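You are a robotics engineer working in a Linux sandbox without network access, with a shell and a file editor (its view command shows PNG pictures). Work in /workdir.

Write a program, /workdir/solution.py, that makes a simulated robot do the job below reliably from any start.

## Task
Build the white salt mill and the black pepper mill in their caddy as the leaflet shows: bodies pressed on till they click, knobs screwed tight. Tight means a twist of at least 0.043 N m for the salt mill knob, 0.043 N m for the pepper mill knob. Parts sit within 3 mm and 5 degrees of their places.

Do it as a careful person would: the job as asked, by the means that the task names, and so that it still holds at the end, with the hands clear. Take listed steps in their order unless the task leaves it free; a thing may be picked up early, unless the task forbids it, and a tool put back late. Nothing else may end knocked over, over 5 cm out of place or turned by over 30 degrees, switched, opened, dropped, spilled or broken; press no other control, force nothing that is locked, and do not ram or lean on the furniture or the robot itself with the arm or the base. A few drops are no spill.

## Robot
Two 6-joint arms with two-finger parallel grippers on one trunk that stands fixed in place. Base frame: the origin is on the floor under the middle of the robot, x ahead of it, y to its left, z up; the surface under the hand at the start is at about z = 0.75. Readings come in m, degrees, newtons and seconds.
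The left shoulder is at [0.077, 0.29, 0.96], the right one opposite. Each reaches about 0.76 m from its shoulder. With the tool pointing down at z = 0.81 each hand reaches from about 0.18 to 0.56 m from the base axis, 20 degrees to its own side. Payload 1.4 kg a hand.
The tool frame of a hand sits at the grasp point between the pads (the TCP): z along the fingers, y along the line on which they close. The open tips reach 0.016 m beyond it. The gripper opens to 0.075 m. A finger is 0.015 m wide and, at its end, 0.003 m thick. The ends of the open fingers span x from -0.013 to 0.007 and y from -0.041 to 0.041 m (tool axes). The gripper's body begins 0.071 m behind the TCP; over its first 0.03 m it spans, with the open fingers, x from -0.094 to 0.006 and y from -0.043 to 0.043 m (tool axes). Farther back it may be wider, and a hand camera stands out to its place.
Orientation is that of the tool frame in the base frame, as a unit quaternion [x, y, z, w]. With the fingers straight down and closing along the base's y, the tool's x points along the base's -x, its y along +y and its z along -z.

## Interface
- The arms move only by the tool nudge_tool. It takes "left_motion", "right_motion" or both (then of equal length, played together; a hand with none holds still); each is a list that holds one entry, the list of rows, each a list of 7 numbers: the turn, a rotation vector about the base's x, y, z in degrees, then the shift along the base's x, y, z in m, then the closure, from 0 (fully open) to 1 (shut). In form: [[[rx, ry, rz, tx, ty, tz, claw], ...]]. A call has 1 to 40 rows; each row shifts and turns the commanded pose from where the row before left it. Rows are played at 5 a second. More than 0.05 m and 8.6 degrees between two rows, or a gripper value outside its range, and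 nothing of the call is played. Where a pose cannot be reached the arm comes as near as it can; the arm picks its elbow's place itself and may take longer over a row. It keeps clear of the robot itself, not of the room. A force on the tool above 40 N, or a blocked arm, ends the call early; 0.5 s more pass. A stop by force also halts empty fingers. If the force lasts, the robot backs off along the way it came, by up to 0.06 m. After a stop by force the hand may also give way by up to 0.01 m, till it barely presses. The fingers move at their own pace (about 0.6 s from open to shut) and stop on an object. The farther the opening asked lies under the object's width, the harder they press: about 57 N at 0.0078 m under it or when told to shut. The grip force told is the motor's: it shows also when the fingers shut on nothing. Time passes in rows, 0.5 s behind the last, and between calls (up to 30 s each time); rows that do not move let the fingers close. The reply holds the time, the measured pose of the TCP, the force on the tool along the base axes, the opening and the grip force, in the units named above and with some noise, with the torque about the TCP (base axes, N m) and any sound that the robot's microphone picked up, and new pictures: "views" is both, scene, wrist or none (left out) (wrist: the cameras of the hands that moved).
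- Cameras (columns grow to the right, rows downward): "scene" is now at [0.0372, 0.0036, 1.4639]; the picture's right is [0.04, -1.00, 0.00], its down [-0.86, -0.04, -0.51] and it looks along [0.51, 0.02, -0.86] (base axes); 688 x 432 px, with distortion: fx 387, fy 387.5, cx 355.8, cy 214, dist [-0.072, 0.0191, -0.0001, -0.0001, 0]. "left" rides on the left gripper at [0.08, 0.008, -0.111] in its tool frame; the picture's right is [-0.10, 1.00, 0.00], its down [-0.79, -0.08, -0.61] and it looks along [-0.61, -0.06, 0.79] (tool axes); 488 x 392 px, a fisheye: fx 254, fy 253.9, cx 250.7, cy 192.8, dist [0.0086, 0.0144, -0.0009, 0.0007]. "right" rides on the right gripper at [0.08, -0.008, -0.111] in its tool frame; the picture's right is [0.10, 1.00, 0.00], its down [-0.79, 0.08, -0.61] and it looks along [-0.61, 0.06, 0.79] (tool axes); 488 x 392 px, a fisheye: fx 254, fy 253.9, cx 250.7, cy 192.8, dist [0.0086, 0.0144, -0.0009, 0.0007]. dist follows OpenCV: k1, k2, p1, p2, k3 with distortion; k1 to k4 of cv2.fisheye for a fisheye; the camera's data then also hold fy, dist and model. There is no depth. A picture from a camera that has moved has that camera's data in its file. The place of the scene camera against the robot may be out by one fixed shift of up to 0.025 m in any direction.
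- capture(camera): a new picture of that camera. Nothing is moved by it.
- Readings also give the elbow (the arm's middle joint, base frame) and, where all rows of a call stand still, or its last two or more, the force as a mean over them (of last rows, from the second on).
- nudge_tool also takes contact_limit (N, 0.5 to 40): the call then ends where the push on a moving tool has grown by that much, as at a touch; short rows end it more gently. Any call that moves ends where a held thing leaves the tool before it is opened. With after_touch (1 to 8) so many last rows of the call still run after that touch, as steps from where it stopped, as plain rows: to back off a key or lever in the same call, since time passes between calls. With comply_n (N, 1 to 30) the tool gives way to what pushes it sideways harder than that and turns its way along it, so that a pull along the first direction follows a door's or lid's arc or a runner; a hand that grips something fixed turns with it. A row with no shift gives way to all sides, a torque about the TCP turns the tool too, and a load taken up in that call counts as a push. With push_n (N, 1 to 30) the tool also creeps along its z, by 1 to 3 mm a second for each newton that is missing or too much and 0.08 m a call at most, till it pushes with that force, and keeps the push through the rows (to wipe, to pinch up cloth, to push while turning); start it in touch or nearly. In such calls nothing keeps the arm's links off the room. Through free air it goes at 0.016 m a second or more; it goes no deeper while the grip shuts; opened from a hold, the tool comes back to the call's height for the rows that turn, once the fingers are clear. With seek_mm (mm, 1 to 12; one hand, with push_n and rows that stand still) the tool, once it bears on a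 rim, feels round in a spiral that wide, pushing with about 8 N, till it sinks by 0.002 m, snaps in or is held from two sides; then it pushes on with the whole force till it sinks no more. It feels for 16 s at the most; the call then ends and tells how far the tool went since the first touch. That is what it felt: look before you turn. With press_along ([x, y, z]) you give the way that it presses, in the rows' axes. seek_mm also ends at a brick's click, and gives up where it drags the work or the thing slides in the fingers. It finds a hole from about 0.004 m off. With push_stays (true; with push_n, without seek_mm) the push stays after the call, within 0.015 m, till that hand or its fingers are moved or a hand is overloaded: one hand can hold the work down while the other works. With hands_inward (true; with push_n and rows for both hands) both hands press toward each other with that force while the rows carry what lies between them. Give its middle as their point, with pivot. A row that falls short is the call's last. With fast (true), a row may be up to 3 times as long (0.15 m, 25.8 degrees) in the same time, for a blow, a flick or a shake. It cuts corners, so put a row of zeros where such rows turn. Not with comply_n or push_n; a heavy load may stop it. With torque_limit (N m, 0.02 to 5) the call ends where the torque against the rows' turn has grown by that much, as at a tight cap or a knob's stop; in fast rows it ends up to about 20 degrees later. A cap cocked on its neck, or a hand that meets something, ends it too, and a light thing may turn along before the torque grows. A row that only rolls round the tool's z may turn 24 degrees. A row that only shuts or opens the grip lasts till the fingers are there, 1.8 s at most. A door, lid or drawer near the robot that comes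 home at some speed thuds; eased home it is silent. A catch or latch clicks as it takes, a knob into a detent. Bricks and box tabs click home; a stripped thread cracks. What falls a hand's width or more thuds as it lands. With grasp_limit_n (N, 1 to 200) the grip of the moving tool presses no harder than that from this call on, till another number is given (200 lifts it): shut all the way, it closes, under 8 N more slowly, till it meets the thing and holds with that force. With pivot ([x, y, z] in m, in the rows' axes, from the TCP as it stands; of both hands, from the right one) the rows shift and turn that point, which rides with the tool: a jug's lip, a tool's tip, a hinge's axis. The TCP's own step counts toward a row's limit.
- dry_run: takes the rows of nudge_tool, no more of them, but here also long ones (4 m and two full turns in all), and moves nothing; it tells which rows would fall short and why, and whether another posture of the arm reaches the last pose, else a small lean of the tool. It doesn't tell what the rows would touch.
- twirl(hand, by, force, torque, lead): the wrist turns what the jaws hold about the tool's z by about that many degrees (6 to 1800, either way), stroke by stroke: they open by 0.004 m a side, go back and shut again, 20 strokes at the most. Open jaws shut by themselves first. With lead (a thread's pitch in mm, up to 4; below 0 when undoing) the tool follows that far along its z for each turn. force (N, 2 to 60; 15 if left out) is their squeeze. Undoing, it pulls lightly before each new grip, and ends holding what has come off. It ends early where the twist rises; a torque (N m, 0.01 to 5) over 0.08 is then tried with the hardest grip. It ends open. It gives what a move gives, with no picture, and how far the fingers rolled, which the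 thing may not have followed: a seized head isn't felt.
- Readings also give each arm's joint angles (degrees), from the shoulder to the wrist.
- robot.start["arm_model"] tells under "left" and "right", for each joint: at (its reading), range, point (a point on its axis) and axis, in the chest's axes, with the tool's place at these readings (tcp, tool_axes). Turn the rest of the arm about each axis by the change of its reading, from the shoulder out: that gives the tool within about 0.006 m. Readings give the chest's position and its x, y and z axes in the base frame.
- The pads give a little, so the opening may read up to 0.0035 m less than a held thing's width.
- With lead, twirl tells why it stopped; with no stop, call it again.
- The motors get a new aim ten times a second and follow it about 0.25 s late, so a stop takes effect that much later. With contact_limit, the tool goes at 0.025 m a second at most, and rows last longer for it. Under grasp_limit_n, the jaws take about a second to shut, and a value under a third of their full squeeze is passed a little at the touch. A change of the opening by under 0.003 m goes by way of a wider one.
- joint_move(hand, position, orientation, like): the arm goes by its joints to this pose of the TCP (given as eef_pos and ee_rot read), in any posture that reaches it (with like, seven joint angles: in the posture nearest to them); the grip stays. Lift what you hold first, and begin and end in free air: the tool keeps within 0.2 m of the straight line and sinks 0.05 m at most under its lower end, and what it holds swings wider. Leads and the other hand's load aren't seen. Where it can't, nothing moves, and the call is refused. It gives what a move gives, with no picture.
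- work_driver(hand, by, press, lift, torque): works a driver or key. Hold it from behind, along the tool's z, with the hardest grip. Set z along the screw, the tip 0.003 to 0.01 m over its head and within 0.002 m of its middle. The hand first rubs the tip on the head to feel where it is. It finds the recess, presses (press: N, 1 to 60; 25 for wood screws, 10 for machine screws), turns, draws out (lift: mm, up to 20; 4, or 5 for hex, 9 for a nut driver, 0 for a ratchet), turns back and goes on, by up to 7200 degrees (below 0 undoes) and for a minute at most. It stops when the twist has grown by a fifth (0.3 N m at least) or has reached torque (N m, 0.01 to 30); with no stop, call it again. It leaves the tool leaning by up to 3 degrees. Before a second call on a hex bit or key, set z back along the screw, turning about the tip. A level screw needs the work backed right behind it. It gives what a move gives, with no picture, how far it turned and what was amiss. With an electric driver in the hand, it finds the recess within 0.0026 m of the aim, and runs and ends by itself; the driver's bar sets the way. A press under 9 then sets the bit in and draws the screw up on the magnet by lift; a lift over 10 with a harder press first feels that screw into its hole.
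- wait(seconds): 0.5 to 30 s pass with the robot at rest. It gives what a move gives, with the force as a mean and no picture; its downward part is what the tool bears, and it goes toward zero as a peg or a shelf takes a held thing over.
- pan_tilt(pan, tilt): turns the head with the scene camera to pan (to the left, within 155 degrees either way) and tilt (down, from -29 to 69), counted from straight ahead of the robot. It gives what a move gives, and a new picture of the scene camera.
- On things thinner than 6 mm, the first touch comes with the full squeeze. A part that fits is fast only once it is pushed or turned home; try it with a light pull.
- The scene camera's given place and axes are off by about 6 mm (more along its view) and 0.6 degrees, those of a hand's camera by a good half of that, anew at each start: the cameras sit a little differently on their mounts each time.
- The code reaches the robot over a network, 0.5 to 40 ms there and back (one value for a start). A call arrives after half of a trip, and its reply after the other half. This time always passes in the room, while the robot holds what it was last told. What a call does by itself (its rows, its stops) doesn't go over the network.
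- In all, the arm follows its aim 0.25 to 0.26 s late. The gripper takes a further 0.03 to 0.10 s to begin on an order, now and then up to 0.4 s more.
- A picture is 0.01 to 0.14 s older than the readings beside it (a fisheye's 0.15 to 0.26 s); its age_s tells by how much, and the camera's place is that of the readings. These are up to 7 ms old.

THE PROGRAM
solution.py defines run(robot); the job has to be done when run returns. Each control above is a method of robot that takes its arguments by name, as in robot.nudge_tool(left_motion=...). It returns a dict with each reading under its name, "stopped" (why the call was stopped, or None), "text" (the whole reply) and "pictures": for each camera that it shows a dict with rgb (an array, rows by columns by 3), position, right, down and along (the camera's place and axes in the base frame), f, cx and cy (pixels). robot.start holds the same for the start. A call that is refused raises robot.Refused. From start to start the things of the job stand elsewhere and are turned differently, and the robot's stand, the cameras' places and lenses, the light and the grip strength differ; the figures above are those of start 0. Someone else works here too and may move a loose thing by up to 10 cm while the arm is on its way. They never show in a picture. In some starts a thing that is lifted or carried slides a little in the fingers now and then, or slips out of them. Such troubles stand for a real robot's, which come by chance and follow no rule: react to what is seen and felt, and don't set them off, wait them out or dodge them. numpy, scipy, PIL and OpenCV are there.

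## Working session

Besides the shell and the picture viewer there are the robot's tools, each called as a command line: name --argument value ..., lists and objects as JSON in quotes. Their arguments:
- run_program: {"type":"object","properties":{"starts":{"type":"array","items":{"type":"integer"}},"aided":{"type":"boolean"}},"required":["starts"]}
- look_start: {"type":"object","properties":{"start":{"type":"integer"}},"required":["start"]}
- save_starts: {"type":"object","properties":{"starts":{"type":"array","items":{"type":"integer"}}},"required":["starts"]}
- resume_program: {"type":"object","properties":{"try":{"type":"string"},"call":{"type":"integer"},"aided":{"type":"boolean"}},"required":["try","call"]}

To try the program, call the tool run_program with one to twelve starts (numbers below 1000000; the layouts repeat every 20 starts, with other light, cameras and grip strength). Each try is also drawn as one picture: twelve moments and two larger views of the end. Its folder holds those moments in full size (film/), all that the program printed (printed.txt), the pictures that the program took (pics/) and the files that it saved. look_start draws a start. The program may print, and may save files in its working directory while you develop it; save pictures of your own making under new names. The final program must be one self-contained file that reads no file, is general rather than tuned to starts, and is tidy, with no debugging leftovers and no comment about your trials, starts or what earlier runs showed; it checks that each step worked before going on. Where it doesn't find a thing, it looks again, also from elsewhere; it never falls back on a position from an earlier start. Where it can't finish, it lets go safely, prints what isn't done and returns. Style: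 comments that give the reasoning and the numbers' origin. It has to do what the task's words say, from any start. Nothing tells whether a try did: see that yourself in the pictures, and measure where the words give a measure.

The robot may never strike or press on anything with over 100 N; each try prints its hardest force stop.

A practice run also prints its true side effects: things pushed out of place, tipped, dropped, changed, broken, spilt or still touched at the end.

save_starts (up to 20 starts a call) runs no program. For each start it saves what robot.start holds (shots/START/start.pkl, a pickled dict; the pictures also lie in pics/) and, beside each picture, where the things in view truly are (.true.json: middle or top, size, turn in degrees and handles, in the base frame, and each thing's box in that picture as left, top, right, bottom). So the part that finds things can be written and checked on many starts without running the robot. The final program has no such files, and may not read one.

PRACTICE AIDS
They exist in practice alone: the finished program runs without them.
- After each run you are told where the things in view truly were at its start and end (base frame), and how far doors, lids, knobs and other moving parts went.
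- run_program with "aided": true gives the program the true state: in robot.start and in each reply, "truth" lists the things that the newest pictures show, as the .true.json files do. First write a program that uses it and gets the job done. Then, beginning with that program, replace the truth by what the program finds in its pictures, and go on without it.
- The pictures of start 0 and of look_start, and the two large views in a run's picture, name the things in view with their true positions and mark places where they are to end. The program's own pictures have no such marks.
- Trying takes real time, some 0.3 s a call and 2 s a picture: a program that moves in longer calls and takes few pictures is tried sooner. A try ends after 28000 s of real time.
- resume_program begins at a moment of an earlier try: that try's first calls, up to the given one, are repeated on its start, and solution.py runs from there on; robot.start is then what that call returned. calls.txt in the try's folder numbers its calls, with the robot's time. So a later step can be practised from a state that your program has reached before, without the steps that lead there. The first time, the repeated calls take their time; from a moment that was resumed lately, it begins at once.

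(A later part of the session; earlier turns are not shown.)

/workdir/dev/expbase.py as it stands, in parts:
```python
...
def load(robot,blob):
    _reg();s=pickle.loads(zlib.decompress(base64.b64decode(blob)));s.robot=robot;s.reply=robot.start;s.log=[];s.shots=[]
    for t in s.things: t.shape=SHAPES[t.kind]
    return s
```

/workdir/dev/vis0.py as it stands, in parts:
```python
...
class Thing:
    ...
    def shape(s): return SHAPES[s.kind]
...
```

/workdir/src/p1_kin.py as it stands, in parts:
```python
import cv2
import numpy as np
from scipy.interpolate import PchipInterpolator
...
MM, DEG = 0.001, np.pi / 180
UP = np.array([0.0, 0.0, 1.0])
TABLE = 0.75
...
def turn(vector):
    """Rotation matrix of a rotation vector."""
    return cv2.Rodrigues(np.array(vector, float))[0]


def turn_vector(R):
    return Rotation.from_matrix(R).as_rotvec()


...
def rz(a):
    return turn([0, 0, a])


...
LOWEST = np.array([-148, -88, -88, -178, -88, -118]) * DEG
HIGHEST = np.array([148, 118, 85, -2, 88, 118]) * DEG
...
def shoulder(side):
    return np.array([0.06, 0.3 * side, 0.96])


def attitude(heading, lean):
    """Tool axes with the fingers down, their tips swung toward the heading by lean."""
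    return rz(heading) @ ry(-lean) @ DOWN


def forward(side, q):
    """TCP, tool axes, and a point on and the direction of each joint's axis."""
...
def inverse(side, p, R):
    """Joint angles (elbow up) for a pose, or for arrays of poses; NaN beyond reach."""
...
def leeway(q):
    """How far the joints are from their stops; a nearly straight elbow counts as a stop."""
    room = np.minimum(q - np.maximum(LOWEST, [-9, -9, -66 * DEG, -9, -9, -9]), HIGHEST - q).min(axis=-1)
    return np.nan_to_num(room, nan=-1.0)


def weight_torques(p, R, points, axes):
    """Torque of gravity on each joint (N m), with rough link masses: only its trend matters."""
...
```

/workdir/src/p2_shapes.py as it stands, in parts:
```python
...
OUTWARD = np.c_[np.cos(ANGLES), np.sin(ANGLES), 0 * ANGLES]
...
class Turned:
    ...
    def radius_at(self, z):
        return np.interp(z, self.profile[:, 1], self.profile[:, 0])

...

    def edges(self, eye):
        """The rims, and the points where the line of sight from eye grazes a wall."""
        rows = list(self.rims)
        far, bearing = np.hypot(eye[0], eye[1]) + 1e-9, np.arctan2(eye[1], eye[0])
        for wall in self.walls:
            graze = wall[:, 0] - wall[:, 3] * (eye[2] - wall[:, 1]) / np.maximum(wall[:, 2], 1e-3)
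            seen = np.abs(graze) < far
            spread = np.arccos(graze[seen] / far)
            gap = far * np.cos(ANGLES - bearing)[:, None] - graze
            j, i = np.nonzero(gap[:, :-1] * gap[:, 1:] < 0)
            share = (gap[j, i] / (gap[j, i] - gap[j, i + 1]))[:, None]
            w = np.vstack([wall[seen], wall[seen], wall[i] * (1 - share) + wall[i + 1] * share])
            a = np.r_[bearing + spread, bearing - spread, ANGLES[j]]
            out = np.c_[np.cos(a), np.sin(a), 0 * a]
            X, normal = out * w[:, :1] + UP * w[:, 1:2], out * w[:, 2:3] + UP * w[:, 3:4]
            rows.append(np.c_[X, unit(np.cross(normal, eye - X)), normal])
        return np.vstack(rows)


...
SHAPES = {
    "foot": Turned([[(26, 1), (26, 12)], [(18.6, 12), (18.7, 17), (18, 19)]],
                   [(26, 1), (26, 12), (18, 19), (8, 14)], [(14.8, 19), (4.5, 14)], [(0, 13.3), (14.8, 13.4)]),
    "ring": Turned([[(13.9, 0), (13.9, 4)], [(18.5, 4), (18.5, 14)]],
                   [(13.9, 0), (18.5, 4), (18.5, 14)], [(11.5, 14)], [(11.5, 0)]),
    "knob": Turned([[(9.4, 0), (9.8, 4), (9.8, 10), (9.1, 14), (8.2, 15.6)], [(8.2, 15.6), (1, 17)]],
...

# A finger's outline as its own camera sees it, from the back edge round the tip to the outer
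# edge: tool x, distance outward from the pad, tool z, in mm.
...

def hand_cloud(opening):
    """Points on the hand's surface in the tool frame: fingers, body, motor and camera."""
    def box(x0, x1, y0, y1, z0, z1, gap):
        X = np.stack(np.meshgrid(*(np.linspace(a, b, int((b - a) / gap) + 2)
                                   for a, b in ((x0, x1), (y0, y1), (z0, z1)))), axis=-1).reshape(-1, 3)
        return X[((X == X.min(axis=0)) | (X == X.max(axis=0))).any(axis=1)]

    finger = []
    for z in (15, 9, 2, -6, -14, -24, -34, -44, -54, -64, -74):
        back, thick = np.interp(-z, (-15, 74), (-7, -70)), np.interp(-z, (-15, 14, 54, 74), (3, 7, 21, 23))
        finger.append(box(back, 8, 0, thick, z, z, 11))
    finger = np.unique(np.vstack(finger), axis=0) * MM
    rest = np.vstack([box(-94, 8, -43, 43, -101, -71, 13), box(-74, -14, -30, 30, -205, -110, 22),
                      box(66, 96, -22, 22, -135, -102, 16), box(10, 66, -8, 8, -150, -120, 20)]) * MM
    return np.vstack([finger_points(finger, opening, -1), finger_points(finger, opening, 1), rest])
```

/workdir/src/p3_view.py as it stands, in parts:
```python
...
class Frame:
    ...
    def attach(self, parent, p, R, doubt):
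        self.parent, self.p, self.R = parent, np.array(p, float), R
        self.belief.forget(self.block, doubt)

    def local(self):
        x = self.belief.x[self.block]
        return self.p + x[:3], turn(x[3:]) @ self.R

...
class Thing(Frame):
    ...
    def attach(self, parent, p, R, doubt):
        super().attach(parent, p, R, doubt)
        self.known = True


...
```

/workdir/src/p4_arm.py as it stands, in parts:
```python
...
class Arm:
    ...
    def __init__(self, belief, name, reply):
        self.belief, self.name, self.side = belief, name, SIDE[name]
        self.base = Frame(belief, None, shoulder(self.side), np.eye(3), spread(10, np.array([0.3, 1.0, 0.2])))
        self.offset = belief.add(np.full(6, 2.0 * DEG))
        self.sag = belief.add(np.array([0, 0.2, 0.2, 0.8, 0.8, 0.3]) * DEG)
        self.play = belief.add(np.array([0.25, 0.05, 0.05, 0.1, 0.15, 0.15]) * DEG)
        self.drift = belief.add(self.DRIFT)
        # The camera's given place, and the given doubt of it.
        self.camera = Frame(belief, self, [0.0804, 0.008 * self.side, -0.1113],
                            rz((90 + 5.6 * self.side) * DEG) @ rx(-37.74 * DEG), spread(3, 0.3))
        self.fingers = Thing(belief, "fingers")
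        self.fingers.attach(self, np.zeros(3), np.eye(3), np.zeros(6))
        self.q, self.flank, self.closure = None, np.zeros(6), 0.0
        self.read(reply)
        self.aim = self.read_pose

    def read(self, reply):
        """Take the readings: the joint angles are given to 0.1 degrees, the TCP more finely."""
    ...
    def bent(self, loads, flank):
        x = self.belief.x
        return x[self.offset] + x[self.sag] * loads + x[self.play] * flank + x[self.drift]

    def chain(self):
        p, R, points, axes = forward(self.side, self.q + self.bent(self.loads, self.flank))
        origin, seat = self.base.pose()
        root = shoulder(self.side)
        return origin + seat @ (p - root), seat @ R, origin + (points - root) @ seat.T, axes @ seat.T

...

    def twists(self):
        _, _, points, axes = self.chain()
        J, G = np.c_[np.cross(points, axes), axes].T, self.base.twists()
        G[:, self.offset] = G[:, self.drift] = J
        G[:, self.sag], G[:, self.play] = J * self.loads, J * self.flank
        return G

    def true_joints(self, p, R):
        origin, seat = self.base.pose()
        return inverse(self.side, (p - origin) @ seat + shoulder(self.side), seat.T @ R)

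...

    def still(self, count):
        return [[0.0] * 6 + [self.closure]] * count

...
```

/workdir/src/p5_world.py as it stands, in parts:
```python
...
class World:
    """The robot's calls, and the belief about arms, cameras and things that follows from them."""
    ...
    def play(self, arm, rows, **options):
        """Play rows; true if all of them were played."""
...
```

View /workdir/tmp/a.png

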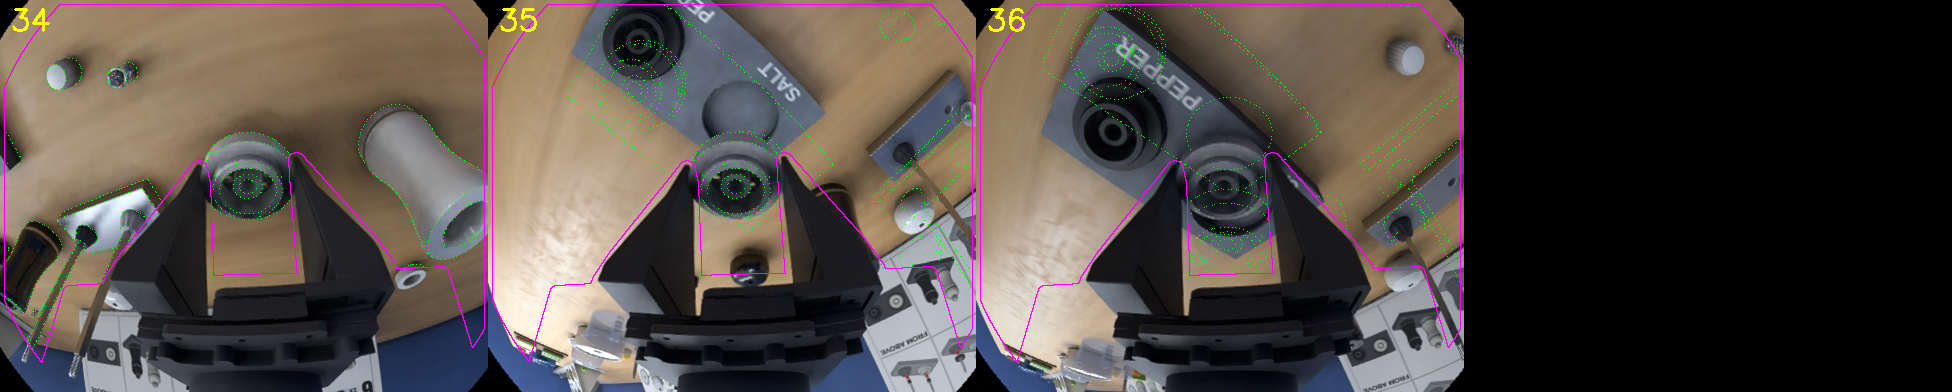

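```bash
cd /workdir; export OMP_NUM_THREADS=1; python3 - <<'E'
exec(open('/workdir/dev/lib.py').read())
L=pickle.load(open('runs/009_start4/log.pkl','rb'))
print(len(L))
for i in range(27,len(L)):
    r=L[i];print(i,r['time'],r['left_joint angles'],r['left_eef_pos'],r['left_force'],r['left_moment'],r['stopped'],len(r['args'].get('left_motion',[[]])[0]),[r['pictures'][k].get('age_s') for k in r.get('pictures',{})])
print(np.array(L[-2]['args']['left_motion'][0])*[1,1,1,1000,1000,1000,1])
print(L[-2]['text'])
E
```

```text
36
27 63.8 [11.3, 64.2, 0.0, 41.3, 77.8, 90.3, -3.9] [0.5044, 0.2152, 0.8301] [4.1, -0.2, -0.1] [0.01, 0.06, 0.02] None 13 [0.2]
28 66.4 [11.0, 69.1, 0.0, 45.1, 71.3, 90.7, -4.2] [0.5008, 0.2194, 0.7737] [-1.5, -0.1, 0.6] [-0.03, 0.01, 0.01] None 6 [0.185]
29 67.9 [10.8, 70.5, 0.0, 42.5, 71.7, 90.6, -4.2] [0.507, 0.2199, 0.7718] [-7.6, 1.6, 0.6] [-0.04, 0.01, 0.04] None 1 []
30 68.6 [10.7, 69.9, 0.0, 44.1, 70.5, 90.6, -4.1] [0.5064, 0.2209, 0.7699] [-1.5, 0.0, -1.9] [-0.01, -0.04, 0.02] None 1 []
31 69.5 [10.5, 69.8, 0.0, 44.4, 70.3, 90.5, -4.1] [0.5062, 0.2223, 0.7695] [5.4, -1.4, -0.3] [0.01, 0.04, 0.03] None 1 []
32 71.2 [10.5, 70.0, 0.0, 44.0, 70.7, 90.5, -4.3] [0.5059, 0.2226, 0.7694] [-1.6, -0.2, -0.3] [0.02, 0.0, 0.01] None 4 []
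33 73.0 [10.6, 69.0, 0.0, 40.4, 76.1, 90.6, -4.3] [0.5037, 0.2221, 0.7946] [1.0, -0.7, -1.8] [-0.02, -0.03, -0.01] None 6 [0.21]
34 77.2 [42.8, 77.6, 0.0, 22.1, 89.0, 91.0, -5.4] [0.3946, -0.0007, 0.8039] [3.5, -4.3, -0.9] [0.04, 0.09, 0.0] None 14 [0.188]
35 80.0 [42.3, 60.7, 0.0, 52.2, 64.9, 90.3, -5.6] [0.4075, -0.0087, 0.8072] [-4.6, 2.9, 9.5] [-0.06, -0.08, 0.01] None 7 [0.189]
[[  0.14   0.7   -0.12  -2.14  -0.47  15.1    1.  ]
 [ -0.    -0.    -0.    -0.89   0.14  19.8    1.  ]
 [  0.06  -0.25  -5.63 -15.59 -38.41  15.92   1.  ]
 [  0.04  -0.25  -5.63 -19.92 -35.79  15.33   1.  ]
 [  0.02  -0.25  -5.63 -23.82 -32.62  14.66   1.  ]
 [ -0.01  -0.25  -5.63 -27.19 -28.98  13.91   1.  ]
 [ -0.03  -0.25  -5.63 -29.99 -24.96  13.08   1.  ]
 [ -0.05  -0.25  -5.63 -32.17 -20.65  12.18   1.  ]
 [  0.42   0.43   0.27  21.56 -20.58 -32.35   1.  ]
 [  0.43   0.43   0.27  16.21 -15.72 -37.67   1.  ]
 [  0.43   0.42   0.27  10.24 -10.27 -41.58   1.  ]
 [  0.     0.     0.     0.     0.     0.     1.  ]
 [  0.     0.     0.     0.     0.     0.     1.  ]
 [  0.     0.     0.     0.     0.     0.     1.  ]]
time: 77.2
left_eef_pos: [0.3946, -0.0007, 0.8039]
left_ee_rot: [0.408, 0.91, 0.033, -0.069]
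left_force: [3.5, -4.3, -0.9]
left_mean force: [-1.02, 0.46, -0.84]
left_moment: [0.04, 0.09, 0.0]
left_grip_width: 0.0515
left_grasp_force: 9.9
left_joint angles: [42.8, 77.6, 0.0, 22.1, 89.0, 91.0, -5.4]
left_elbow: [0.2631, 0.1104, 1.0174]
right_eef_pos: [0.2012, -0.3284, 1.0003]
right_ee_rot: [-0.006, 1.0, 0.001, -0.026]
right_force: [1.0, 1.0, 0.8]
right_mean force: [1.02, 0.44, 0.69]
right_moment: [0.01, -0.03, -0.04]
right_grip_width: 0.0749
right_grasp_force: 0.1
right_joint angles: [-8.3, -15.6, 0.0, 114.0, 84.6, 90.4, -8.9]
right_elbow: [0.0075, -0.2939, 1.2135]
left joints allow a turn about the tool's z of: [110.0, -120.0]
chest position: [0.0001, 0.0001, 0.9599]
chest axes: [[1.0, 0.0, 0.0], [0.0, 1.0, 0.0], [0.0, 0.0, 1.0]]
head pan, tilt: [0.9, 58.4]
```

View /workdir/runs/009_start4/film.png

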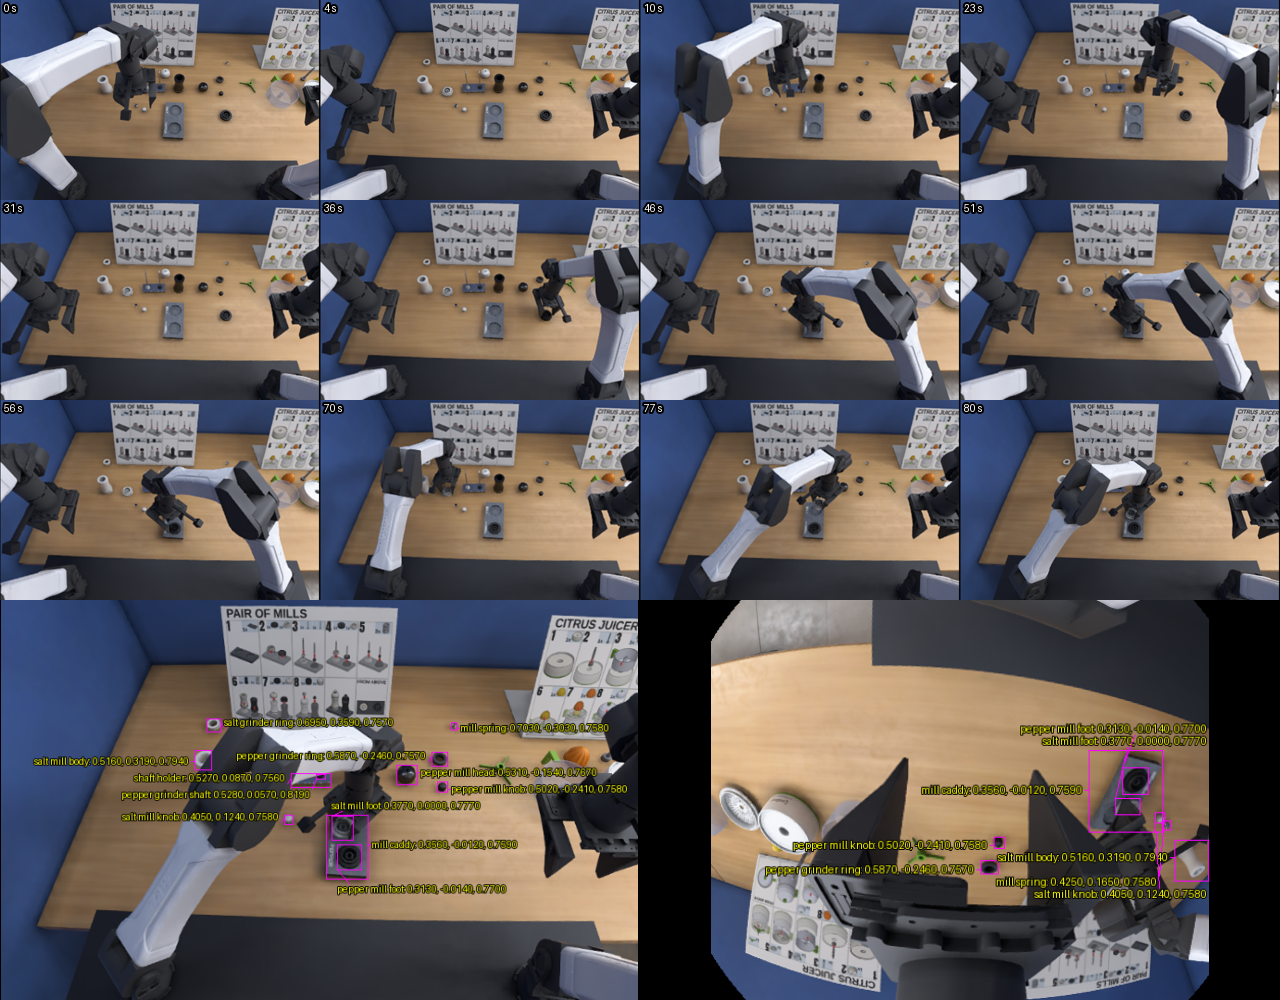

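```bash
cd /workdir; export OMP_NUM_THREADS=1; python3 - <<'E'
exec(open('/workdir/dev/lib.py').read())
L=pickle.load(open('runs/009_start4/log.pkl','rb'))
w=World(type('R',(),dict(start=L[0])));a=w.arms['left'];p,R=a.aim
for i in range(1,len(L)):
    r=L[i];a.read(r)
    if 'left_motion' in r['args']:
        for row in r['args']['left_motion'][0]:
            p=p+row[3:6];R=turn(np.array(row[:3])*DEG)@R
            if i==34: print('    ',inverse(1,p,R)/DEG,p)
        print(i,inverse(1,p,R)/DEG,a.q/DEG,(p-a.read_pose[0])*1000)
S=pickle.load(open('runs/009_start4/shots.pkl','rb'))
for t in L[34]['truth']: print(t['name'],t['centre'],t['tilt'])
E
```

```text
1 [  9.56 -19.31  25.98  -6.42  -0.52  -9.66] [  8.61 -18.38  25.79  -8.05   0.49  -8.5 ] [-8.1  -0.99  2.4 ]
3 [-24.11  23.44 -14.14 -19.55  -0.52   0.4 ] [-23.77  22.91 -13.06 -19.17  -0.34  -0.33] [ 4.22 -5.41  1.45]
4 [-29.79  38.69 -28.69  -5.23   1.12  40.87] [-29.48  37.78 -27.7   -6.08   0.58  40.19] [-0.24 -0.92 -1.81]
5 [-10.71  32.47 -20.31 -30.44 -13.02 -34.31] [-11.08  33.51 -20.6  -30.02 -12.36 -33.82] [1.34 1.02 6.88]
6 [  8.01 -15.09  23.31  -3.6    0.95 -11.72] [  7.62 -14.53  22.95  -4.68   0.51 -11.86] [-6.56  1.3   1.17]
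27 [-11.32  65.08 -49.42 -12.28  -0.04  -3.86] [-11.3   64.18 -48.73 -12.22   0.33  -3.88] [ 0.87 -1.43 -4.52]
28 [-10.69  69.71 -44.67 -19.52   1.    -4.69] [-11.02  69.08 -44.9  -18.71   0.69  -4.16] [ 0.85  3.82 -6.36]
29 [-10.38  70.75 -46.96 -19.65   0.63  -4.77] [-10.78  70.49 -47.47 -18.26   0.57  -4.24] [ 3.07  3.25 -5.16]
30 [-10.24  69.25 -46.12 -19.65   0.6   -4.76] [-10.68  69.88 -45.88 -19.47   0.64  -4.11] [4.64 3.08 5.41]
31 [-10.25  70.75 -47.02 -18.64   0.58  -4.74] [-10.49  69.79 -45.58 -19.63   0.54  -4.17] [ 0.19  2.42 -1.53]
32 [-10.25  70.75 -47.02 -18.64   0.58  -4.74] [-10.47  70.01 -45.96 -19.28   0.54  -4.33] [ 0.49  2.12 -1.43]
33 [-10.48  67.23 -49.26 -13.86   0.54  -4.32] [-10.58  69.02 -49.57 -13.89   0.55  -4.33] [ 3.63  0.15 12.58]
     [-10.59  67.38 -52.81  -9.75   0.55  -4.33] [0.51 0.22 0.82]
     [-10.59  67.11 -56.79  -5.5    0.55  -4.33] [0.5  0.22 0.84]
     [-15.92  63.06 -52.56  -5.9    0.69  -4.62] [0.49 0.18 0.86]
     [-21.24  59.01 -48.34  -6.31   0.83  -4.92] [0.47 0.15 0.87]
     [-26.57  54.96 -44.11  -6.71   0.97  -5.21] [0.44 0.12 0.89]
     [-31.89  50.9  -39.88  -7.11   1.1   -5.5 ] [0.42 0.09 0.9 ]
     [-37.22  46.85 -35.66  -7.51   1.24  -5.8 ] [0.39 0.06 0.91]
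     [-42.54  42.8  -31.43  -7.91   1.38  -6.09] [0.36 0.04 0.93]
     [-42.59  53.37 -42.74  -6.57   1.38  -5.78] [0.38 0.02 0.89]
     [-42.64  63.94 -54.04  -5.23   1.38  -5.46] [0.39 0.   0.86]
     [-42.68  74.51 -65.34  -3.89   1.38  -5.15] [ 0.4  -0.01  0.82]
     [-42.68  74.51 -65.34  -3.89   1.38  -5.15] [ 0.4  -0.01  0.82]
     [-42.68  74.51 -65.34  -3.89   1.38  -5.15] [ 0.4  -0.01  0.82]
     [-42.68  74.51 -65.34  -3.89   1.38  -5.15] [ 0.4  -0.01  0.82]
34 [-42.68  74.51 -65.34  -3.89   1.38  -5.15] [-42.85  77.58 -67.9   -0.99   1.02  -5.38] [ 9.02 -5.37 11.66]
35 [-41.64  65.68 -37.08 -24.25   0.32  -6.  ] [-42.24  60.72 -37.8  -25.12   0.28  -5.58] [-13.11  18.76 -39.32]
mill caddy [0.356, -0.012, 0.759] 0
salt mill foot [0.405, -0.03, 0.819] 2
salt grinder shaft [0.572, 0.173, 0.764] 100
salt grinder ring [0.695, 0.359, 0.757] 0
mill spring [0.425, 0.165, 0.758] 0
salt mill head [0.615, 0.033, 0.767] 0
pepper mill foot [0.313, -0.014, 0.77] 0
pepper grinder shaft [0.528, 0.057, 0.819] 0
pepper grinder ring [0.587, -0.246, 0.757] 0
mill spring [0.703, -0.303, 0.758] 0
pepper mill head [0.531, -0.154, 0.767] 0
salt mill body [0.516, 0.319, 0.794] 0
salt mill knob [0.405, 0.124, 0.758] 0
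pepper mill body [0.53, -0.034, 0.794] 0
pepper mill knob [0.502, -0.241, 0.758] 0
shaft holder [0.527, 0.087, 0.756] 0
```

```bash
cd /workdir; export OMP_NUM_THREADS=1; python3 - <<'E'
s=open('src/p1_kin.py').read()
s=s.replace('''    room = np.minimum(q - np.maximum(LOWEST, [-9, -9, -66 * DEG, -9, -9, -9]), HIGHEST - q).min(axis=-1)
    return np.nan_to_num(room, nan=-1.0)''','''    room = np.minimum(q - np.maximum(LOWEST, [-9, -9, -64 * DEG, -9, -9, -9]), HIGHEST - q).min(axis=-1)
    return np.nan_to_num(room, nan=-1.0)''')
open('src/p1_kin.py','w').write(s)

s=open('src/p2_shapes.py').read()
s=s.replace('''    def edges(self, eye):
        """The rims, and''','''    def cloud(self):
        """Points on the surface, for keeping it clear of other things."""
        z = np.linspace(0, self.height, int(self.height / 0.012) + 2)
        return (OUTWARD[::10, None] * self.radius_at(z)[:, None] + UP * z[:, None]).reshape(-1, 3)

    def edges(self, eye):
        """The rims, and''')
open('src/p2_shapes.py','w').write(s)

s=open('src/p4_arm.py').read()
a=s.index("    def chain(self):");b=s.index("    def twists(self):")
s=s[:a]+'''    def posture(self):
        return self.q + self.bent(self.loads, self.flank)

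    def chain(self, posture=None):
        p, R, points, axes = forward(self.side, self.posture() if posture is None else posture)
        origin, seat = self.base.pose()
        root = shoulder(self.side)
        return origin + seat @ (p - root), seat @ R, origin + (points - root) @ seat.T, axes @ seat.T

    def pose(self):
        return self.chain()[:2]

'''+s[b:]
a=s.index("    def true_joints(self");b=s.index("    def still(self")
s=s[:a]+'''    def posture_for(self, p, R):
        """The true joint angles for a true pose, or for arrays of poses."""
        origin, seat = self.base.pose()
        return inverse(self.side, (p - origin) @ seat + shoulder(self.side), seat.T @ R)

    def leeway(self, posture):
        """Both the true joints and their readings must keep off the stops."""
        return np.minimum(leeway(posture), leeway(posture - self.bent(self.loads, self.flank)))

    def reading_for(self, posture):
        loads = weight_torques(*forward(self.side, posture))
        q = posture - self.bent(loads, self.flank)
        # A joint that turns back first crosses its play.
        return posture - self.bent(loads, np.clip(self.flank + (q - self.q) / (0.6 * DEG), -1, 1))

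    def line(self, p, R, step=0.02):
        """Postures along the straight way from here to a pose, as far as the arm reaches."""
        p0, R0 = self.pose()
        swing = turn_vector(R @ R0.T)
        n = int(max(np.linalg.norm(p - p0) / step, np.linalg.norm(swing) / (6 * DEG))) + 1
        path = np.array([self.posture_for(p0 + (p - p0) * k / n, turn(swing * k / n) @ R0) for k in range(1, n + 1)])
        return path[np.cumsum(self.leeway(path) < min(-3 * DEG, self.leeway(self.posture()))) == 0]

    def rows(self, path, lead=True):
        """Rows for nudge_tool through postures. Each moving joint is aimed beyond its waypoint
        by its friction; a joint that has nowhere to go is aimed where it stands."""
        rows, last, way = [], self.q, np.zeros(6)
        aim = inverse(self.side, *self.aim)
        aim = self.q if np.isnan(aim).any() else aim
        for q in map(self.reading_for, path):
            moving = np.abs(q - last) > 0.07 * DEG
            way, last = np.where(moving, np.sign(q - last), way), np.where(moving, q, last)
            goal = np.clip(q + lead * way * self.FRICTION, LOWEST + 0.3 * DEG, HIGHEST - 0.3 * DEG)
            for n in range(1 + int(np.abs(goal - aim).max() / (8 * DEG)), 200):
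                poses = [self.aim] + [forward(self.side, aim + (goal - aim) * k / n)[:2] for k in range(1, n + 1)]
                steps = np.array([np.r_[turn_vector(b[1] @ a[1].T) / DEG, b[0] - a[0]]
                                  for a, b in zip(poses, poses[1:])])
                if (np.linalg.norm(steps.reshape(-1, 2, 3), axis=2) < [8.4, 0.048]).all():
                    break
            rows += [[*map(float, step), self.closure] for step in steps]
            aim, self.aim = goal, poses[-1]
        return rows

    def lag(self):
        """How far the joints are from their aim, beyond what friction explains."""
        return np.nan_to_num(np.max(np.abs(inverse(self.side, *self.aim) - self.q) - self.FRICTION))

    def open_to(self, width):
        self.closure = float(np.clip(1 - width / 0.075, 0, 1))

'''+s[b:]
s=s.replace("self.q, self.flank, self.closure = None, np.zeros(6), 0.0","self.q, self.flank, self.closure, self.held = None, np.zeros(6), 0.0, None")
open('src/p4_arm.py','w').write(s)
E
cat > src/p6_plan.py <<'E'

# ---------------------------------------------------------------- keeping clear

class Room:
    """A height map of all that stands on the table, swollen by several margins."""

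    CELL, CORNER, CELLS = 2 * MM, np.array([-0.1, -0.9]), (550, 900)
    MARGINS = np.array([0, 4, 8, 14, 22, 32]) * MM

    def __init__(self, clutter, things, pillars=()):
        self.map = clutter.copy()
        for thing in things:
            p, R = thing.pose()
            if isinstance(thing.shape, Slab):
                self.raise_to(thing.shape.rows[:, :3] @ R.T + p)
                continue
            for z in np.linspace(0, thing.shape.height, int(thing.shape.height / 0.006) + 2):
                # A thin rod counts as thicker, so that it can't slip between the hand's points.
                self.raise_to((OUTWARD[::8] * max(thing.shape.radius_at(z), 0.006) + UP * z) @ R.T + p)
        for centre, radius in pillars:
            self.raise_to(OUTWARD[::8] * radius + [*centre[:2], 2.0])
        discs = (cv2.getStructuringElement(cv2.MORPH_ELLIPSE, (2 * round(m / self.CELL) + 1,) * 2) for m in self.MARGINS)
        self.levels = np.stack([cv2.dilate(self.map, disc) for disc in discs], axis=-1)

    @classmethod
    def cell(cls, X):
        return np.clip((X[..., :2] - cls.CORNER) / cls.CELL + 0.5, 0, np.subtract(cls.CELLS, 1)).astype(np.int32)

    def raise_to(self, X):
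        cells = self.cell(X)
        low, high = cells.min(axis=0), cells.max(axis=0) + 1
        inside = cv2.fillConvexPoly(np.zeros(high - low, np.uint8), cv2.convexHull((cells - low)[:, ::-1].copy()), 1)
        patch = self.map[low[0]:high[0], low[1]:high[1]]
        np.maximum(patch, inside * np.float32(X[:, 2].max()), out=patch)

    def clearance(self, X):
        """The least gap of each set of points (the last axis but one) to any thing."""
        cells = self.cell(X)
        above = (X[..., 2:].astype(np.float32) - self.levels[cells[..., 0], cells[..., 1]]).min(axis=-2)
        return np.minimum(above, self.MARGINS).max(axis=-1)


def placed(cloud, p, R):
    """A cloud at one pose or at each of an array of poses."""
    return cloud @ np.swapaxes(R, -1, -2) + p[..., None, :]


def link_cloud(points):
    """Points under the wrist and the forearm, which are about 0.09 m thick."""
    middles = np.vstack([np.linspace(points[2], points[3], 6), points[4:5]])
    return (middles[:, None] + 0.045 * np.vstack([OUTWARD[::16] * 0.8 - UP * 0.6, -UP])).reshape(-1, 3)


def route(arm, goal, room):
    """Postures from here to the goal posture, by way of one or two raised ones, spaced by how
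    near they pass to anything; None if no way is clear."""
    cloud = hand_cloud(max(arm.opening, 0.075 * (1 - arm.closure)))
    if arm.held:
        cloud = np.vstack([cloud, placed(arm.held.shape.cloud(), *arm.held.local())])

    def survey(postures):
        chains = [arm.chain(q) for q in postures]
        X = np.array([np.vstack([placed(cloud, p, R), link_cloud(points)]) for p, R, points, _ in chains])
        return X, np.minimum(room.clearance(X), X[..., 2].min(axis=1) - TABLE)

    def leg(a, b):
        span = np.abs(b - a) @ [0.5, 0.45, 0.35, 0.25, 0.18, 0.12]
        gaps = survey(np.linspace(a, b, int(span / 0.025) + 2))[1]
        return span * (1 + 12 * np.mean((1 - gaps / 0.032) ** 2)) + 100 * (gaps.min() < least)

    def raised(q):
        """Postures above q with the same pitch of the hand, as far as the wrist allows."""
        tucks = np.array([(25, -25), (5, -5), (0, -25), (-15, 20)]) * DEG
        choices = [q[1:3] + share * (tuck - q[1:3]) for tuck in tucks for share in (0.3, 0.6, 1)]
        choices += [q[1:3] + np.array(step) * DEG for step in ((-7, 0), (-15, 0), (-8, -12), (-18, -18), (-28, 0))]
        out = np.array([[q[0], a, b, min(q[1:4].sum() - a - b, -9 * DEG), *q[4:]] for a, b in choices])
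        return [q, *out[arm.leeway(out) > 2 * DEG]]

    start = arm.posture()
    least = min(0.008, survey([start, goal])[1].min() - MM)
    ups, downs = ([(leg(end, q), q) for q in raised(end)] for end in (start, goal))
    ways = sorted((c + d + np.abs(b - a) @ [0.5, 0.45, 0.35, 0.25, 0.18, 0.12], i, j)
                  for i, (c, a) in enumerate(ups) for j, (d, b) in enumerate(downs))
    best, corners = 100, None
    for bound, i, j in ways:
        if bound >= best:
            break
        cost = ups[i][0] + downs[j][0] + leg(ups[i][1], downs[j][1])
        if cost < best:
            best, corners = 0.95 * cost, [start, ups[i][1], downs[j][1], goal]
    if corners is None:
        return None
    # The arm trails its rows and so cuts corners by about half a row: rows are short where it
    # is tight, and toward the end, so that the arm comes to rest without swinging.
    fine = np.vstack([np.linspace(a, b, int(np.abs(b - a).max() / DEG) + 2) for a, b in zip(corners, corners[1:])])
    X, gaps = survey(fine)
    steps = np.linalg.norm(np.diff(X[:, :len(cloud)], axis=0), axis=2).max(axis=1)
    to_go = np.cumsum(steps[::-1])[::-1]
    pace = np.minimum(np.clip(1.5 * gaps[1:], 0.012, 0.05), 0.012 + 0.5 * to_go)
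    clock = np.r_[0, np.cumsum(np.maximum(steps / pace, np.abs(np.diff(fine, axis=0)).max(axis=1) / (7 * DEG)) + 1e-9)]
    ticks = np.linspace(0, clock[-1], int(clock[-1]) + 2)[1:]
    return np.stack([np.interp(ticks, clock, joint) for joint in fine.T], axis=1)


# ---------------------------------------------------------------- choosing a grip

YAWS = np.arange(48) * 7.5 * DEG
SPINS = np.array([rz(a) for a in YAWS])
PAD = np.array([0, 0, 0.008])  # the middle of the pads' square ends, in the tool frame


def grip_on(kind, lean):
    """A part's pose in the tool frame when the fingers lean so to its axis, with their lowest
    corner at the part's grip height."""
    height = PARTS[kind].grip + 0.0065 * np.cos(lean) + 0.0068 * abs(np.sin(lean))
    axes = attitude(0, lean).T
    return PAD - height * axes[:, 2], axes


def tool_at(grip, p, R):
    """The tool's pose that gives a gripped part this pose (or these poses)."""
    axes = R @ grip[1].T
    return p - axes @ grip[0], axes


def stance_costs(arm, grip, p, turns, rises, room, opening):
    """How awkward it is to bring a gripped part straight down through these heights over p,
    for each of its turns; infinite where the hand can't reach or hasn't room."""
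    places, axes = tool_at(grip, p, turns)
    places = places + UP * np.reshape(rises, (-1, 1, 1))
    postures = arm.posture_for(places, np.broadcast_to(axes, (*places.shape, 3)))
    spare = arm.leeway(postures).min(axis=0)
    costs, k = np.full(len(turns), np.inf), np.nonzero(spare > 1.5 * DEG)[0]
    if len(k):
        X = placed(hand_cloud(opening), places[:, k], axes[k])
        behind = hand_cloud(opening)[:, 2] < -0.03
        gap = np.minimum(room.clearance(X), X[..., behind, 2].min(axis=-1) - TABLE - 0.004).min(axis=0)
        cost = (np.maximum(1 - spare[k] / (12 * DEG), 0) ** 2 * 2 + np.maximum(1 - gap / 0.022, 0) ** 2 * 3
                + 0.12 * postures[0, k, 5] ** 2)
        costs[k] = np.where(gap > 0.0035, cost, np.inf)
    return costs
E
python3 - <<'E'
s=open('/workdir/src/p2_shapes.py').read()
s=s.replace("def hand_cloud(opening):","@lru_cache(64)\ndef hand_cloud(opening):")
s=s.replace("# A finger's outline as",'''# For each part, in the leaflet's order: the height of its lower end over the foot's when it is
# home, the height of the fingertips on it, and how wide it is there.
Part = namedtuple("Part", "seat grip width")
PARTS = {kind: Part(*np.array(sizes) * MM) for kind, sizes in {
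    "foot": (0, 4, 52), "shaft": (3.7, 58, 5), "ring": (15, 4.5, 37), "spring": (27.7, 4, 12.5),
    "body": (12, 66, 46), "head": (94, 7.5, 48), "knob": (128, 3.5, 19.5)}.items()}

# A finger's outline as''')
open('/workdir/src/p2_shapes.py','w').write(s)
s=open('/workdir/src/p1_kin.py').read()
s=s.replace("import cv2\n","from collections import namedtuple\nfrom functools import lru_cache\n\nimport cv2\n")
open('/workdir/src/p1_kin.py','w').write(s)
E
python3 - <<'E'
import json,glob
for st in (4,):
    T={}
    for f in glob.glob(f'/workdir/shots/{st}/pics/*.true.json'):
        for t in json.load(open(f))['things']: T[t['name'],tuple(t['centre'])]=t
    print([(t['name'],t['centre'],t['size']) for t in T.values() if 'mill' not in t['name'] and 'grinder' not in t['name']], len(T))
for st in range(20):
    T={}
    for f in glob.glob(f'/workdir/shots/{st}/pics/*.true.json'):
        for t in json.load(open(f))['things']: T[t['name'],tuple(t['centre'])]=t
    print(st,len(T),end='; ')
E
```

```text
[('shaft holder', [0.527, 0.087, 0.756], [0.11, 0.048, 0.012])] 16
0 16; 1 16; 2 14; 3 16; 4 16; 5 16; 6 16; 7 16; 8 16; 9 16; 10 15; 11 16; 12 16; 13 16; 14 16; 15 16; 16 16; 17 16; 18 16; 19 16; 
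```

```bash
cd /workdir; export OMP_NUM_THREADS=1; python3 - <<'E'
s=open('src/p6_plan.py').read()
a=s.index("def stance_costs(")
s=s[:a]+'''class Stand:
    """A place where the hand takes or leaves a part: its lower end is at p, turned by each of
    turns, and it goes straight through the given heights over p. The whole hand must keep off
    the room; what the part sits on or slides over (own) only concerns the hand's body."""

    def __init__(self, p, turns, rises, opening, room, own=None):
        self.p, self.turns, self.rises, self.room, self.own = p, turns, np.array(rises), room, own
        self.cloud = hand_cloud(opening)

    def costs(self, arm, grip):
        """How awkward each turn is; infinite where the hand can't reach or hasn't room."""
        places, axes = tool_at(grip, self.p, self.turns)
        places = places + UP * self.rises[:, None, None]
        postures = arm.posture_for(places, np.broadcast_to(axes, (*places.shape, 3)))
        spare = arm.leeway(postures).min(axis=0)
        costs, k = np.full(len(axes), np.inf), np.nonzero(spare > 1.5 * DEG)[0]
        if len(k):
            X = placed(self.cloud, places[:, k], axes[k])
            body = X[0][:, self.cloud[:, 2] < -0.06]
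            gap = np.minimum(self.room.clearance(X).min(axis=0), body[..., 2].min(axis=-1) - TABLE - 0.004)
            if self.own:
                gap = np.minimum(gap, 2 * self.own.clearance(body))
            cost = (2 * np.maximum(1 - spare[k] / (12 * DEG), 0) ** 2 + 3 * np.maximum(1 - gap / 0.022, 0) ** 2
                    + 0.12 * postures[0, k, 5] ** 2)
            costs[k] = np.where(gap > 0.0035, cost, np.inf)
        return costs
'''
open('src/p6_plan.py','w').write(s)
E
cat > tmp/feas.py <<'E'
exec(open('/workdir/dev/lib.py').read())
import json
RISE={'foot':(2,20,45),'shaft':(0,20,45),'ring':(3,45,90,131),'spring':(3,45,85,118),'body':(-2,45,90,135),'head':(0,25,54),'knob':(-2,12,30)}
def world(st):
    w=World(type('R',(),dict(start=pickle.load(open(f'shots/{st}/start.pkl','rb')))));T={}
    for f in glob.glob(f'shots/{st}/pics/*.true.json'):
        for t in json.load(open(f))['things']: T[t['name'],tuple(t['centre'])]=t
    w.T={}
    for t in sorted(T.values(),key=lambda t:-t['centre'][1]):
        k=t['name'].split()[-1];m=t['name'].split()[0]
        if k=='spring': m='pepper' if 'salt spring' in w.T else 'salt'
        th=Thing(w.belief,k,None if k in('caddy','holder') else m);th.attach(None,[*t['centre'][:2],t['foot_top_z'][0]],rz(t['yaw']*DEG),np.zeros(6));w.things.append(th);w.T[th.name]=th
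    return w
if __name__=='__main__':
  for st in map(int,sys.argv[1:]):
    w=world(st);clutter=np.zeros(Room.CELLS,np.float32);out=[];t0=time.time()
    for kind,part in PARTS.items():
        for i,mill in enumerate(('salt','pepper')):
            t=w.T.get(f'{mill} {kind}')
            if not t: continue
            p,R=w.T['caddy'].pose();sh=SHAPES['caddy'];seat=p+R@[*sh.wells[i],sh.floor+part.seat]
            own=[u for u in w.things if u.mill==mill and getattr(u,'home',0)]+[w.T['caddy']]
            pick=Stand(t.pose()[0],SPINS,(0,.02,.045),min(.075,part.width+.022),Room(clutter,[u for u in w.things if u is not t]))
            put=Stand(seat,SPINS,np.array(RISE[kind])*MM,part.width+.01,Room(clutter,[u for u in w.things if u is not t and u not in own]),Room(clutter,own))
            res=[];ps=[];qs=[]
            for a in w.arms.values():
                for lean in np.arange(-35,46,5):
                    g=grip_on(kind,lean*DEG);c1,c2=pick.costs(a,g),put.costs(a,g);res.append((c1.min()+c2.min()+.3*(lean/40)**2,a.name[0],lean,c1.min(),c2.min()));ps.append(c1.min());qs.append(c2.min())
            b=min(res);out.append('%s%s:'%(mill[0],kind[:2])+('%s%d(%.1f)'%(b[1],b[2],b[0]) if b[0]<99 else 'XX[%.1f,%.1f]'%(min(ps),min(qs))))
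            t.attach(None,seat,np.eye(3),np.zeros(6));t.home=1
    print(st,' '.join(out),'%.0fs'%(time.time()-t0))
E
python3 tmp/feas.py 0 1 2 3 4 5 6 7 8 9 > tmp/o1.txt & python3 tmp/feas.py 10 11 12 13 14 15 16 17 18 19 > tmp/o2.txt; wait; cat tmp/o1.txt tmp/o2.txt
```

```text
0 sfo:l10(0.0) pfo:r10(0.0) ssh:l30(0.2) psh:l35(0.2) sri:l-25(0.5) pri:r-25(0.7) ssp:l-25(0.6) psp:r-25(1.2) sbo:l25(0.1) pbo:r25(0.1) she:l15(0.0) phe:r20(0.1) skn:l15(0.0) pkn:r20(0.1) 11s
10 sfo:l45(0.5) pfo:r0(0.0) ssh:r45(0.4) psh:r40(0.3) sri:l-25(0.7) pri:r-25(0.5) ssp:l-25(1.1) psp:r-25(0.4) sbo:r15(0.1) pbo:r20(0.1) she:l30(0.2) phe:r10(0.0) skn:l15(0.0) pkn:r15(0.0) 13s
11 sfo:r5(0.0) pfo:r10(0.0) ssh:r40(0.3) psh:r30(0.2) sri:l-15(3.5) pri:r-25(0.9) ssp:l45(1.8) psp:r-25(0.4) sbo:r20(0.1) pbo:r15(0.0) she:l25(0.1) phe:r25(0.1) skn:r45(1.1) pkn:r10(0.0) 12s
12 sfo:l35(0.3) pfo:r20(0.1) ssh:l30(0.2) psh:r35(0.2) sri:l-25(0.6) pri:r-25(0.7) ssp:l-25(0.6) psp:r-25(0.6) sbo:l20(0.1) pbo:r30(0.2) she:l20(0.1) phe:r20(0.1) skn:l15(0.0) pkn:r25(0.1) 8sTraceback (most recent call last):
  File "/workdir/tmp/feas.py", line 23, in <module>
    pick=Stand(t.pose()[0],SPINS,(0,.02,.045),min(.075,part.width+.022),Room(clutter,[u for u in w.things if u is not t]))
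                                                                        ~~~~^^^^^^^^^^^^^^^^^^^^^^^^^^^^^^^^^^^^^^^^^^^^^
  File "/workdir/src/p6_plan.py", line 17, in __init__
    for z in np.linspace(0, thing.shape.height, int(thing.shape.height / 0.006) + 2):
                            ^^^^^^^^^^^^^^^^^^
AttributeError: 'NoneType' object has no attribute 'height'
Traceback (most recent call last):
  File "/workdir/tmp/feas.py", line 23, in <module>
    pick=Stand(t.pose()[0],SPINS,(0,.02,.045),min(.075,part.width+.022),Room(clutter,[u for u in w.things if u is not t]))
                                                                        ~~~~^^^^^^^^^^^^^^^^^^^^^^^^^^^^^^^^^^^^^^^^^^^^^
  File "/workdir/src/p6_plan.py", line 17, in __init__
    for z in np.linspace(0, thing.shape.height, int(thing.shape.height / 0.006) + 2):
                            ^^^^^^^^^^^^^^^^^^
AttributeError: 'NoneType' object has no attribute 'height'
```

```bash
cd /workdir; export OMP_NUM_THREADS=1; sed -i "s/        if k=='spring': m=/        if k not in SHAPES or 'drive' in t['name']: print('skip',t['name']);continue\n        if k=='spring': m=/" tmp/feas.py; python3 tmp/feas.py 1 2 3 4 5 6 7 8 > tmp/o1.txt & python3 tmp/feas.py 9 13 14 15 16 17 18 19 > tmp/o2.txt; wait; cat tmp/o1.txt tmp/o2.txt
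```

```text
skip pulp sweep
1 sfo:r10(0.0) pfo:r0(0.0) ssh:r40(0.4) psh:r20(0.1) sri:l-25(0.5) pri:r-25(0.6) ssp:r-25(0.4) psp:r-25(0.4) sbo:l30(0.2) pbo:r5(0.0) she:l30(0.2) phe:r0(0.0) skn:l35(0.2) 12s
2 sfo:l-5(0.5) pfo:r10(0.0) ssh:l35(0.2) psh:l40(0.3) sri:l-25(0.5) pri:r-25(0.5) ssp:l-25(0.7) sbo:l30(0.2) pbo:r20(0.1) she:l25(0.1) phe:r35(0.2) pkn:r15(0.0) 8s
skip juicer jug
3 sfo:XX[0.0,0.0] pfo:r15(0.0) ssh:r45(0.5) psh:r10(0.0) sri:XX[0.0,0.4] pri:r-25(0.7) ssp:r45(1.7) psp:r-25(0.6) sbo:r30(0.2) pbo:r15(0.1) she:r25(0.1) phe:r20(0.1) skn:r45(0.4) pkn:r10(0.4) 9s
4 sfo:l20(0.2) pfo:r0(0.0) ssh:l25(0.2) psh:l20(0.1) sri:XX[0.0,0.2] pri:r-25(0.6) ssp:l-25(0.5) psp:r45(1.6) sbo:l20(0.1) pbo:r20(0.1) she:l35(0.2) phe:r10(0.0) skn:l10(0.0) pkn:r5(0.0) 13s
5 sfo:l20(0.1) pfo:r10(0.0) ssh:l40(0.3) psh:XX[inf,0.0] sri:l-35(0.7) pri:r-30(2.0) ssp:l-35(1.1) psp:r-35(1.0) sbo:r15(0.0) pbo:XX[inf,0.0] she:l30(0.2) phe:r20(0.1) skn:r15(0.0) pkn:r20(0.1) 8s
skip pulp sweep
6 sfo:l35(0.3) pfo:r30(0.2) ssh:l45(0.4) psh:XX[inf,0.0] sri:l-25(0.6) pri:XX[1.4,0.2] ssp:l-25(0.5) psp:l-30(0.8) sbo:l30(0.2) pbo:l35(0.3) she:l0(0.0) phe:r35(0.2) skn:l5(0.0) pkn:r35(0.3) 9s
skip juicer jug
7 sfo:l10(0.0) pfo:r30(0.2) ssh:l40(0.3) psh:r35(0.2) sri:l-25(0.6) pri:r-25(0.7) ssp:l-25(0.7) psp:r-25(0.4) sbo:l25(0.2) pbo:r25(0.1) she:l20(0.1) phe:r15(0.0) skn:l20(0.1) pkn:r15(0.0) 9s
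8 sfo:l35(0.2) pfo:r20(0.1) ssh:l40(0.3) psh:r30(0.2) sri:XX[0.1,0.2] pri:r-30(0.6) ssp:r-25(0.5) psp:r45(1.7) sbo:r25(0.1) pbo:r45(0.8) she:l45(0.4) phe:r25(0.1) skn:r35(0.2) pkn:r35(0.3) 8s
9 sfo:l0(0.0) pfo:r0(0.0) ssh:l45(0.4) psh:r35(0.2) sri:l-25(0.5) pri:r-35(2.4) ssp:l-30(1.1) psp:r-25(0.7) sbo:l15(0.0) pbo:r20(0.1) she:l10(0.0) phe:r10(0.0) skn:l40(0.3) pkn:r10(0.0) 12s
skip juicer jug
13 sfo:l10(0.0) pfo:l25(0.2) ssh:l40(0.3) psh:r45(0.4) sri:l-25(0.5) pri:XX[0.0,0.4] ssp:l-25(1.2) psp:r45(1.6) sbo:l25(0.1) pbo:r45(0.5) she:l30(0.2) phe:l35(1.5) skn:l20(0.1) pkn:l20(0.1) 7s
skip juicer jug
14 sfo:l15(0.5) pfo:r25(0.1) ssh:l40(0.3) psh:l40(0.3) sri:l-20(0.7) pri:XX[0.0,1.6] ssp:l-25(0.5) psp:r45(1.7) sbo:l15(0.0) pbo:l30(0.2) she:l25(0.1) phe:l20(0.1) skn:l10(0.0) pkn:l15(0.0) 10s
skip pulp sweep
15 sfo:l10(0.0) pfo:r15(0.0) ssh:l35(0.2) psh:l40(0.3) sri:l-20(2.1) pri:l-25(0.8) ssp:l-25(0.5) sbo:l15(0.0) pbo:r25(0.1) she:l10(0.0) phe:r45(0.4) skn:l5(0.0) pkn:l5(0.0) 12s
16 sfo:l10(0.0) pfo:r25(0.1) ssh:l30(0.2) psh:l35(0.2) sri:l-25(0.6) pri:l-20(2.0) ssp:l-25(0.5) psp:l-30(1.0) sbo:l20(0.1) pbo:l35(0.3) she:l35(0.2) phe:r40(1.8) skn:l30(2.2) pkn:l25(0.1) 8s
skip juicer jug
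17 sfo:l0(0.0) pfo:r40(0.3) ssh:l30(0.2) psh:l20(0.1) sri:l-20(1.0) pri:XX[0.0,0.1] ssp:l-25(0.8) psp:r-25(0.6) sbo:l10(0.0) pbo:r40(0.3) she:l25(0.1) phe:l10(0.0) skn:l5(0.0) pkn:r20(0.1) 9s
18 sfo:XX[0.0,0.0] pfo:r10(0.0) ssh:r15(0.1) psh:r10(0.0) sri:XX[0.0,0.3] pri:r-25(0.5) ssp:r45(1.7) psp:r-25(0.4) sbo:r30(0.2) pbo:r45(0.4) she:r45(0.4) phe:r5(0.0) skn:r25(0.1) pkn:r15(0.0) 8s
skip pulp sweep
19 sfo:l15(0.0) pfo:r30(0.2) ssh:l40(0.3) psh:r45(0.4) sri:l-25(0.6) pri:r-35(1.4) ssp:l-30(1.5) psp:r-35(0.8) sbo:l30(0.2) pbo:r40(0.3) she:r45(0.4) phe:l35(0.3) skn:l25(0.1) pkn:r30(0.2) 7s
```

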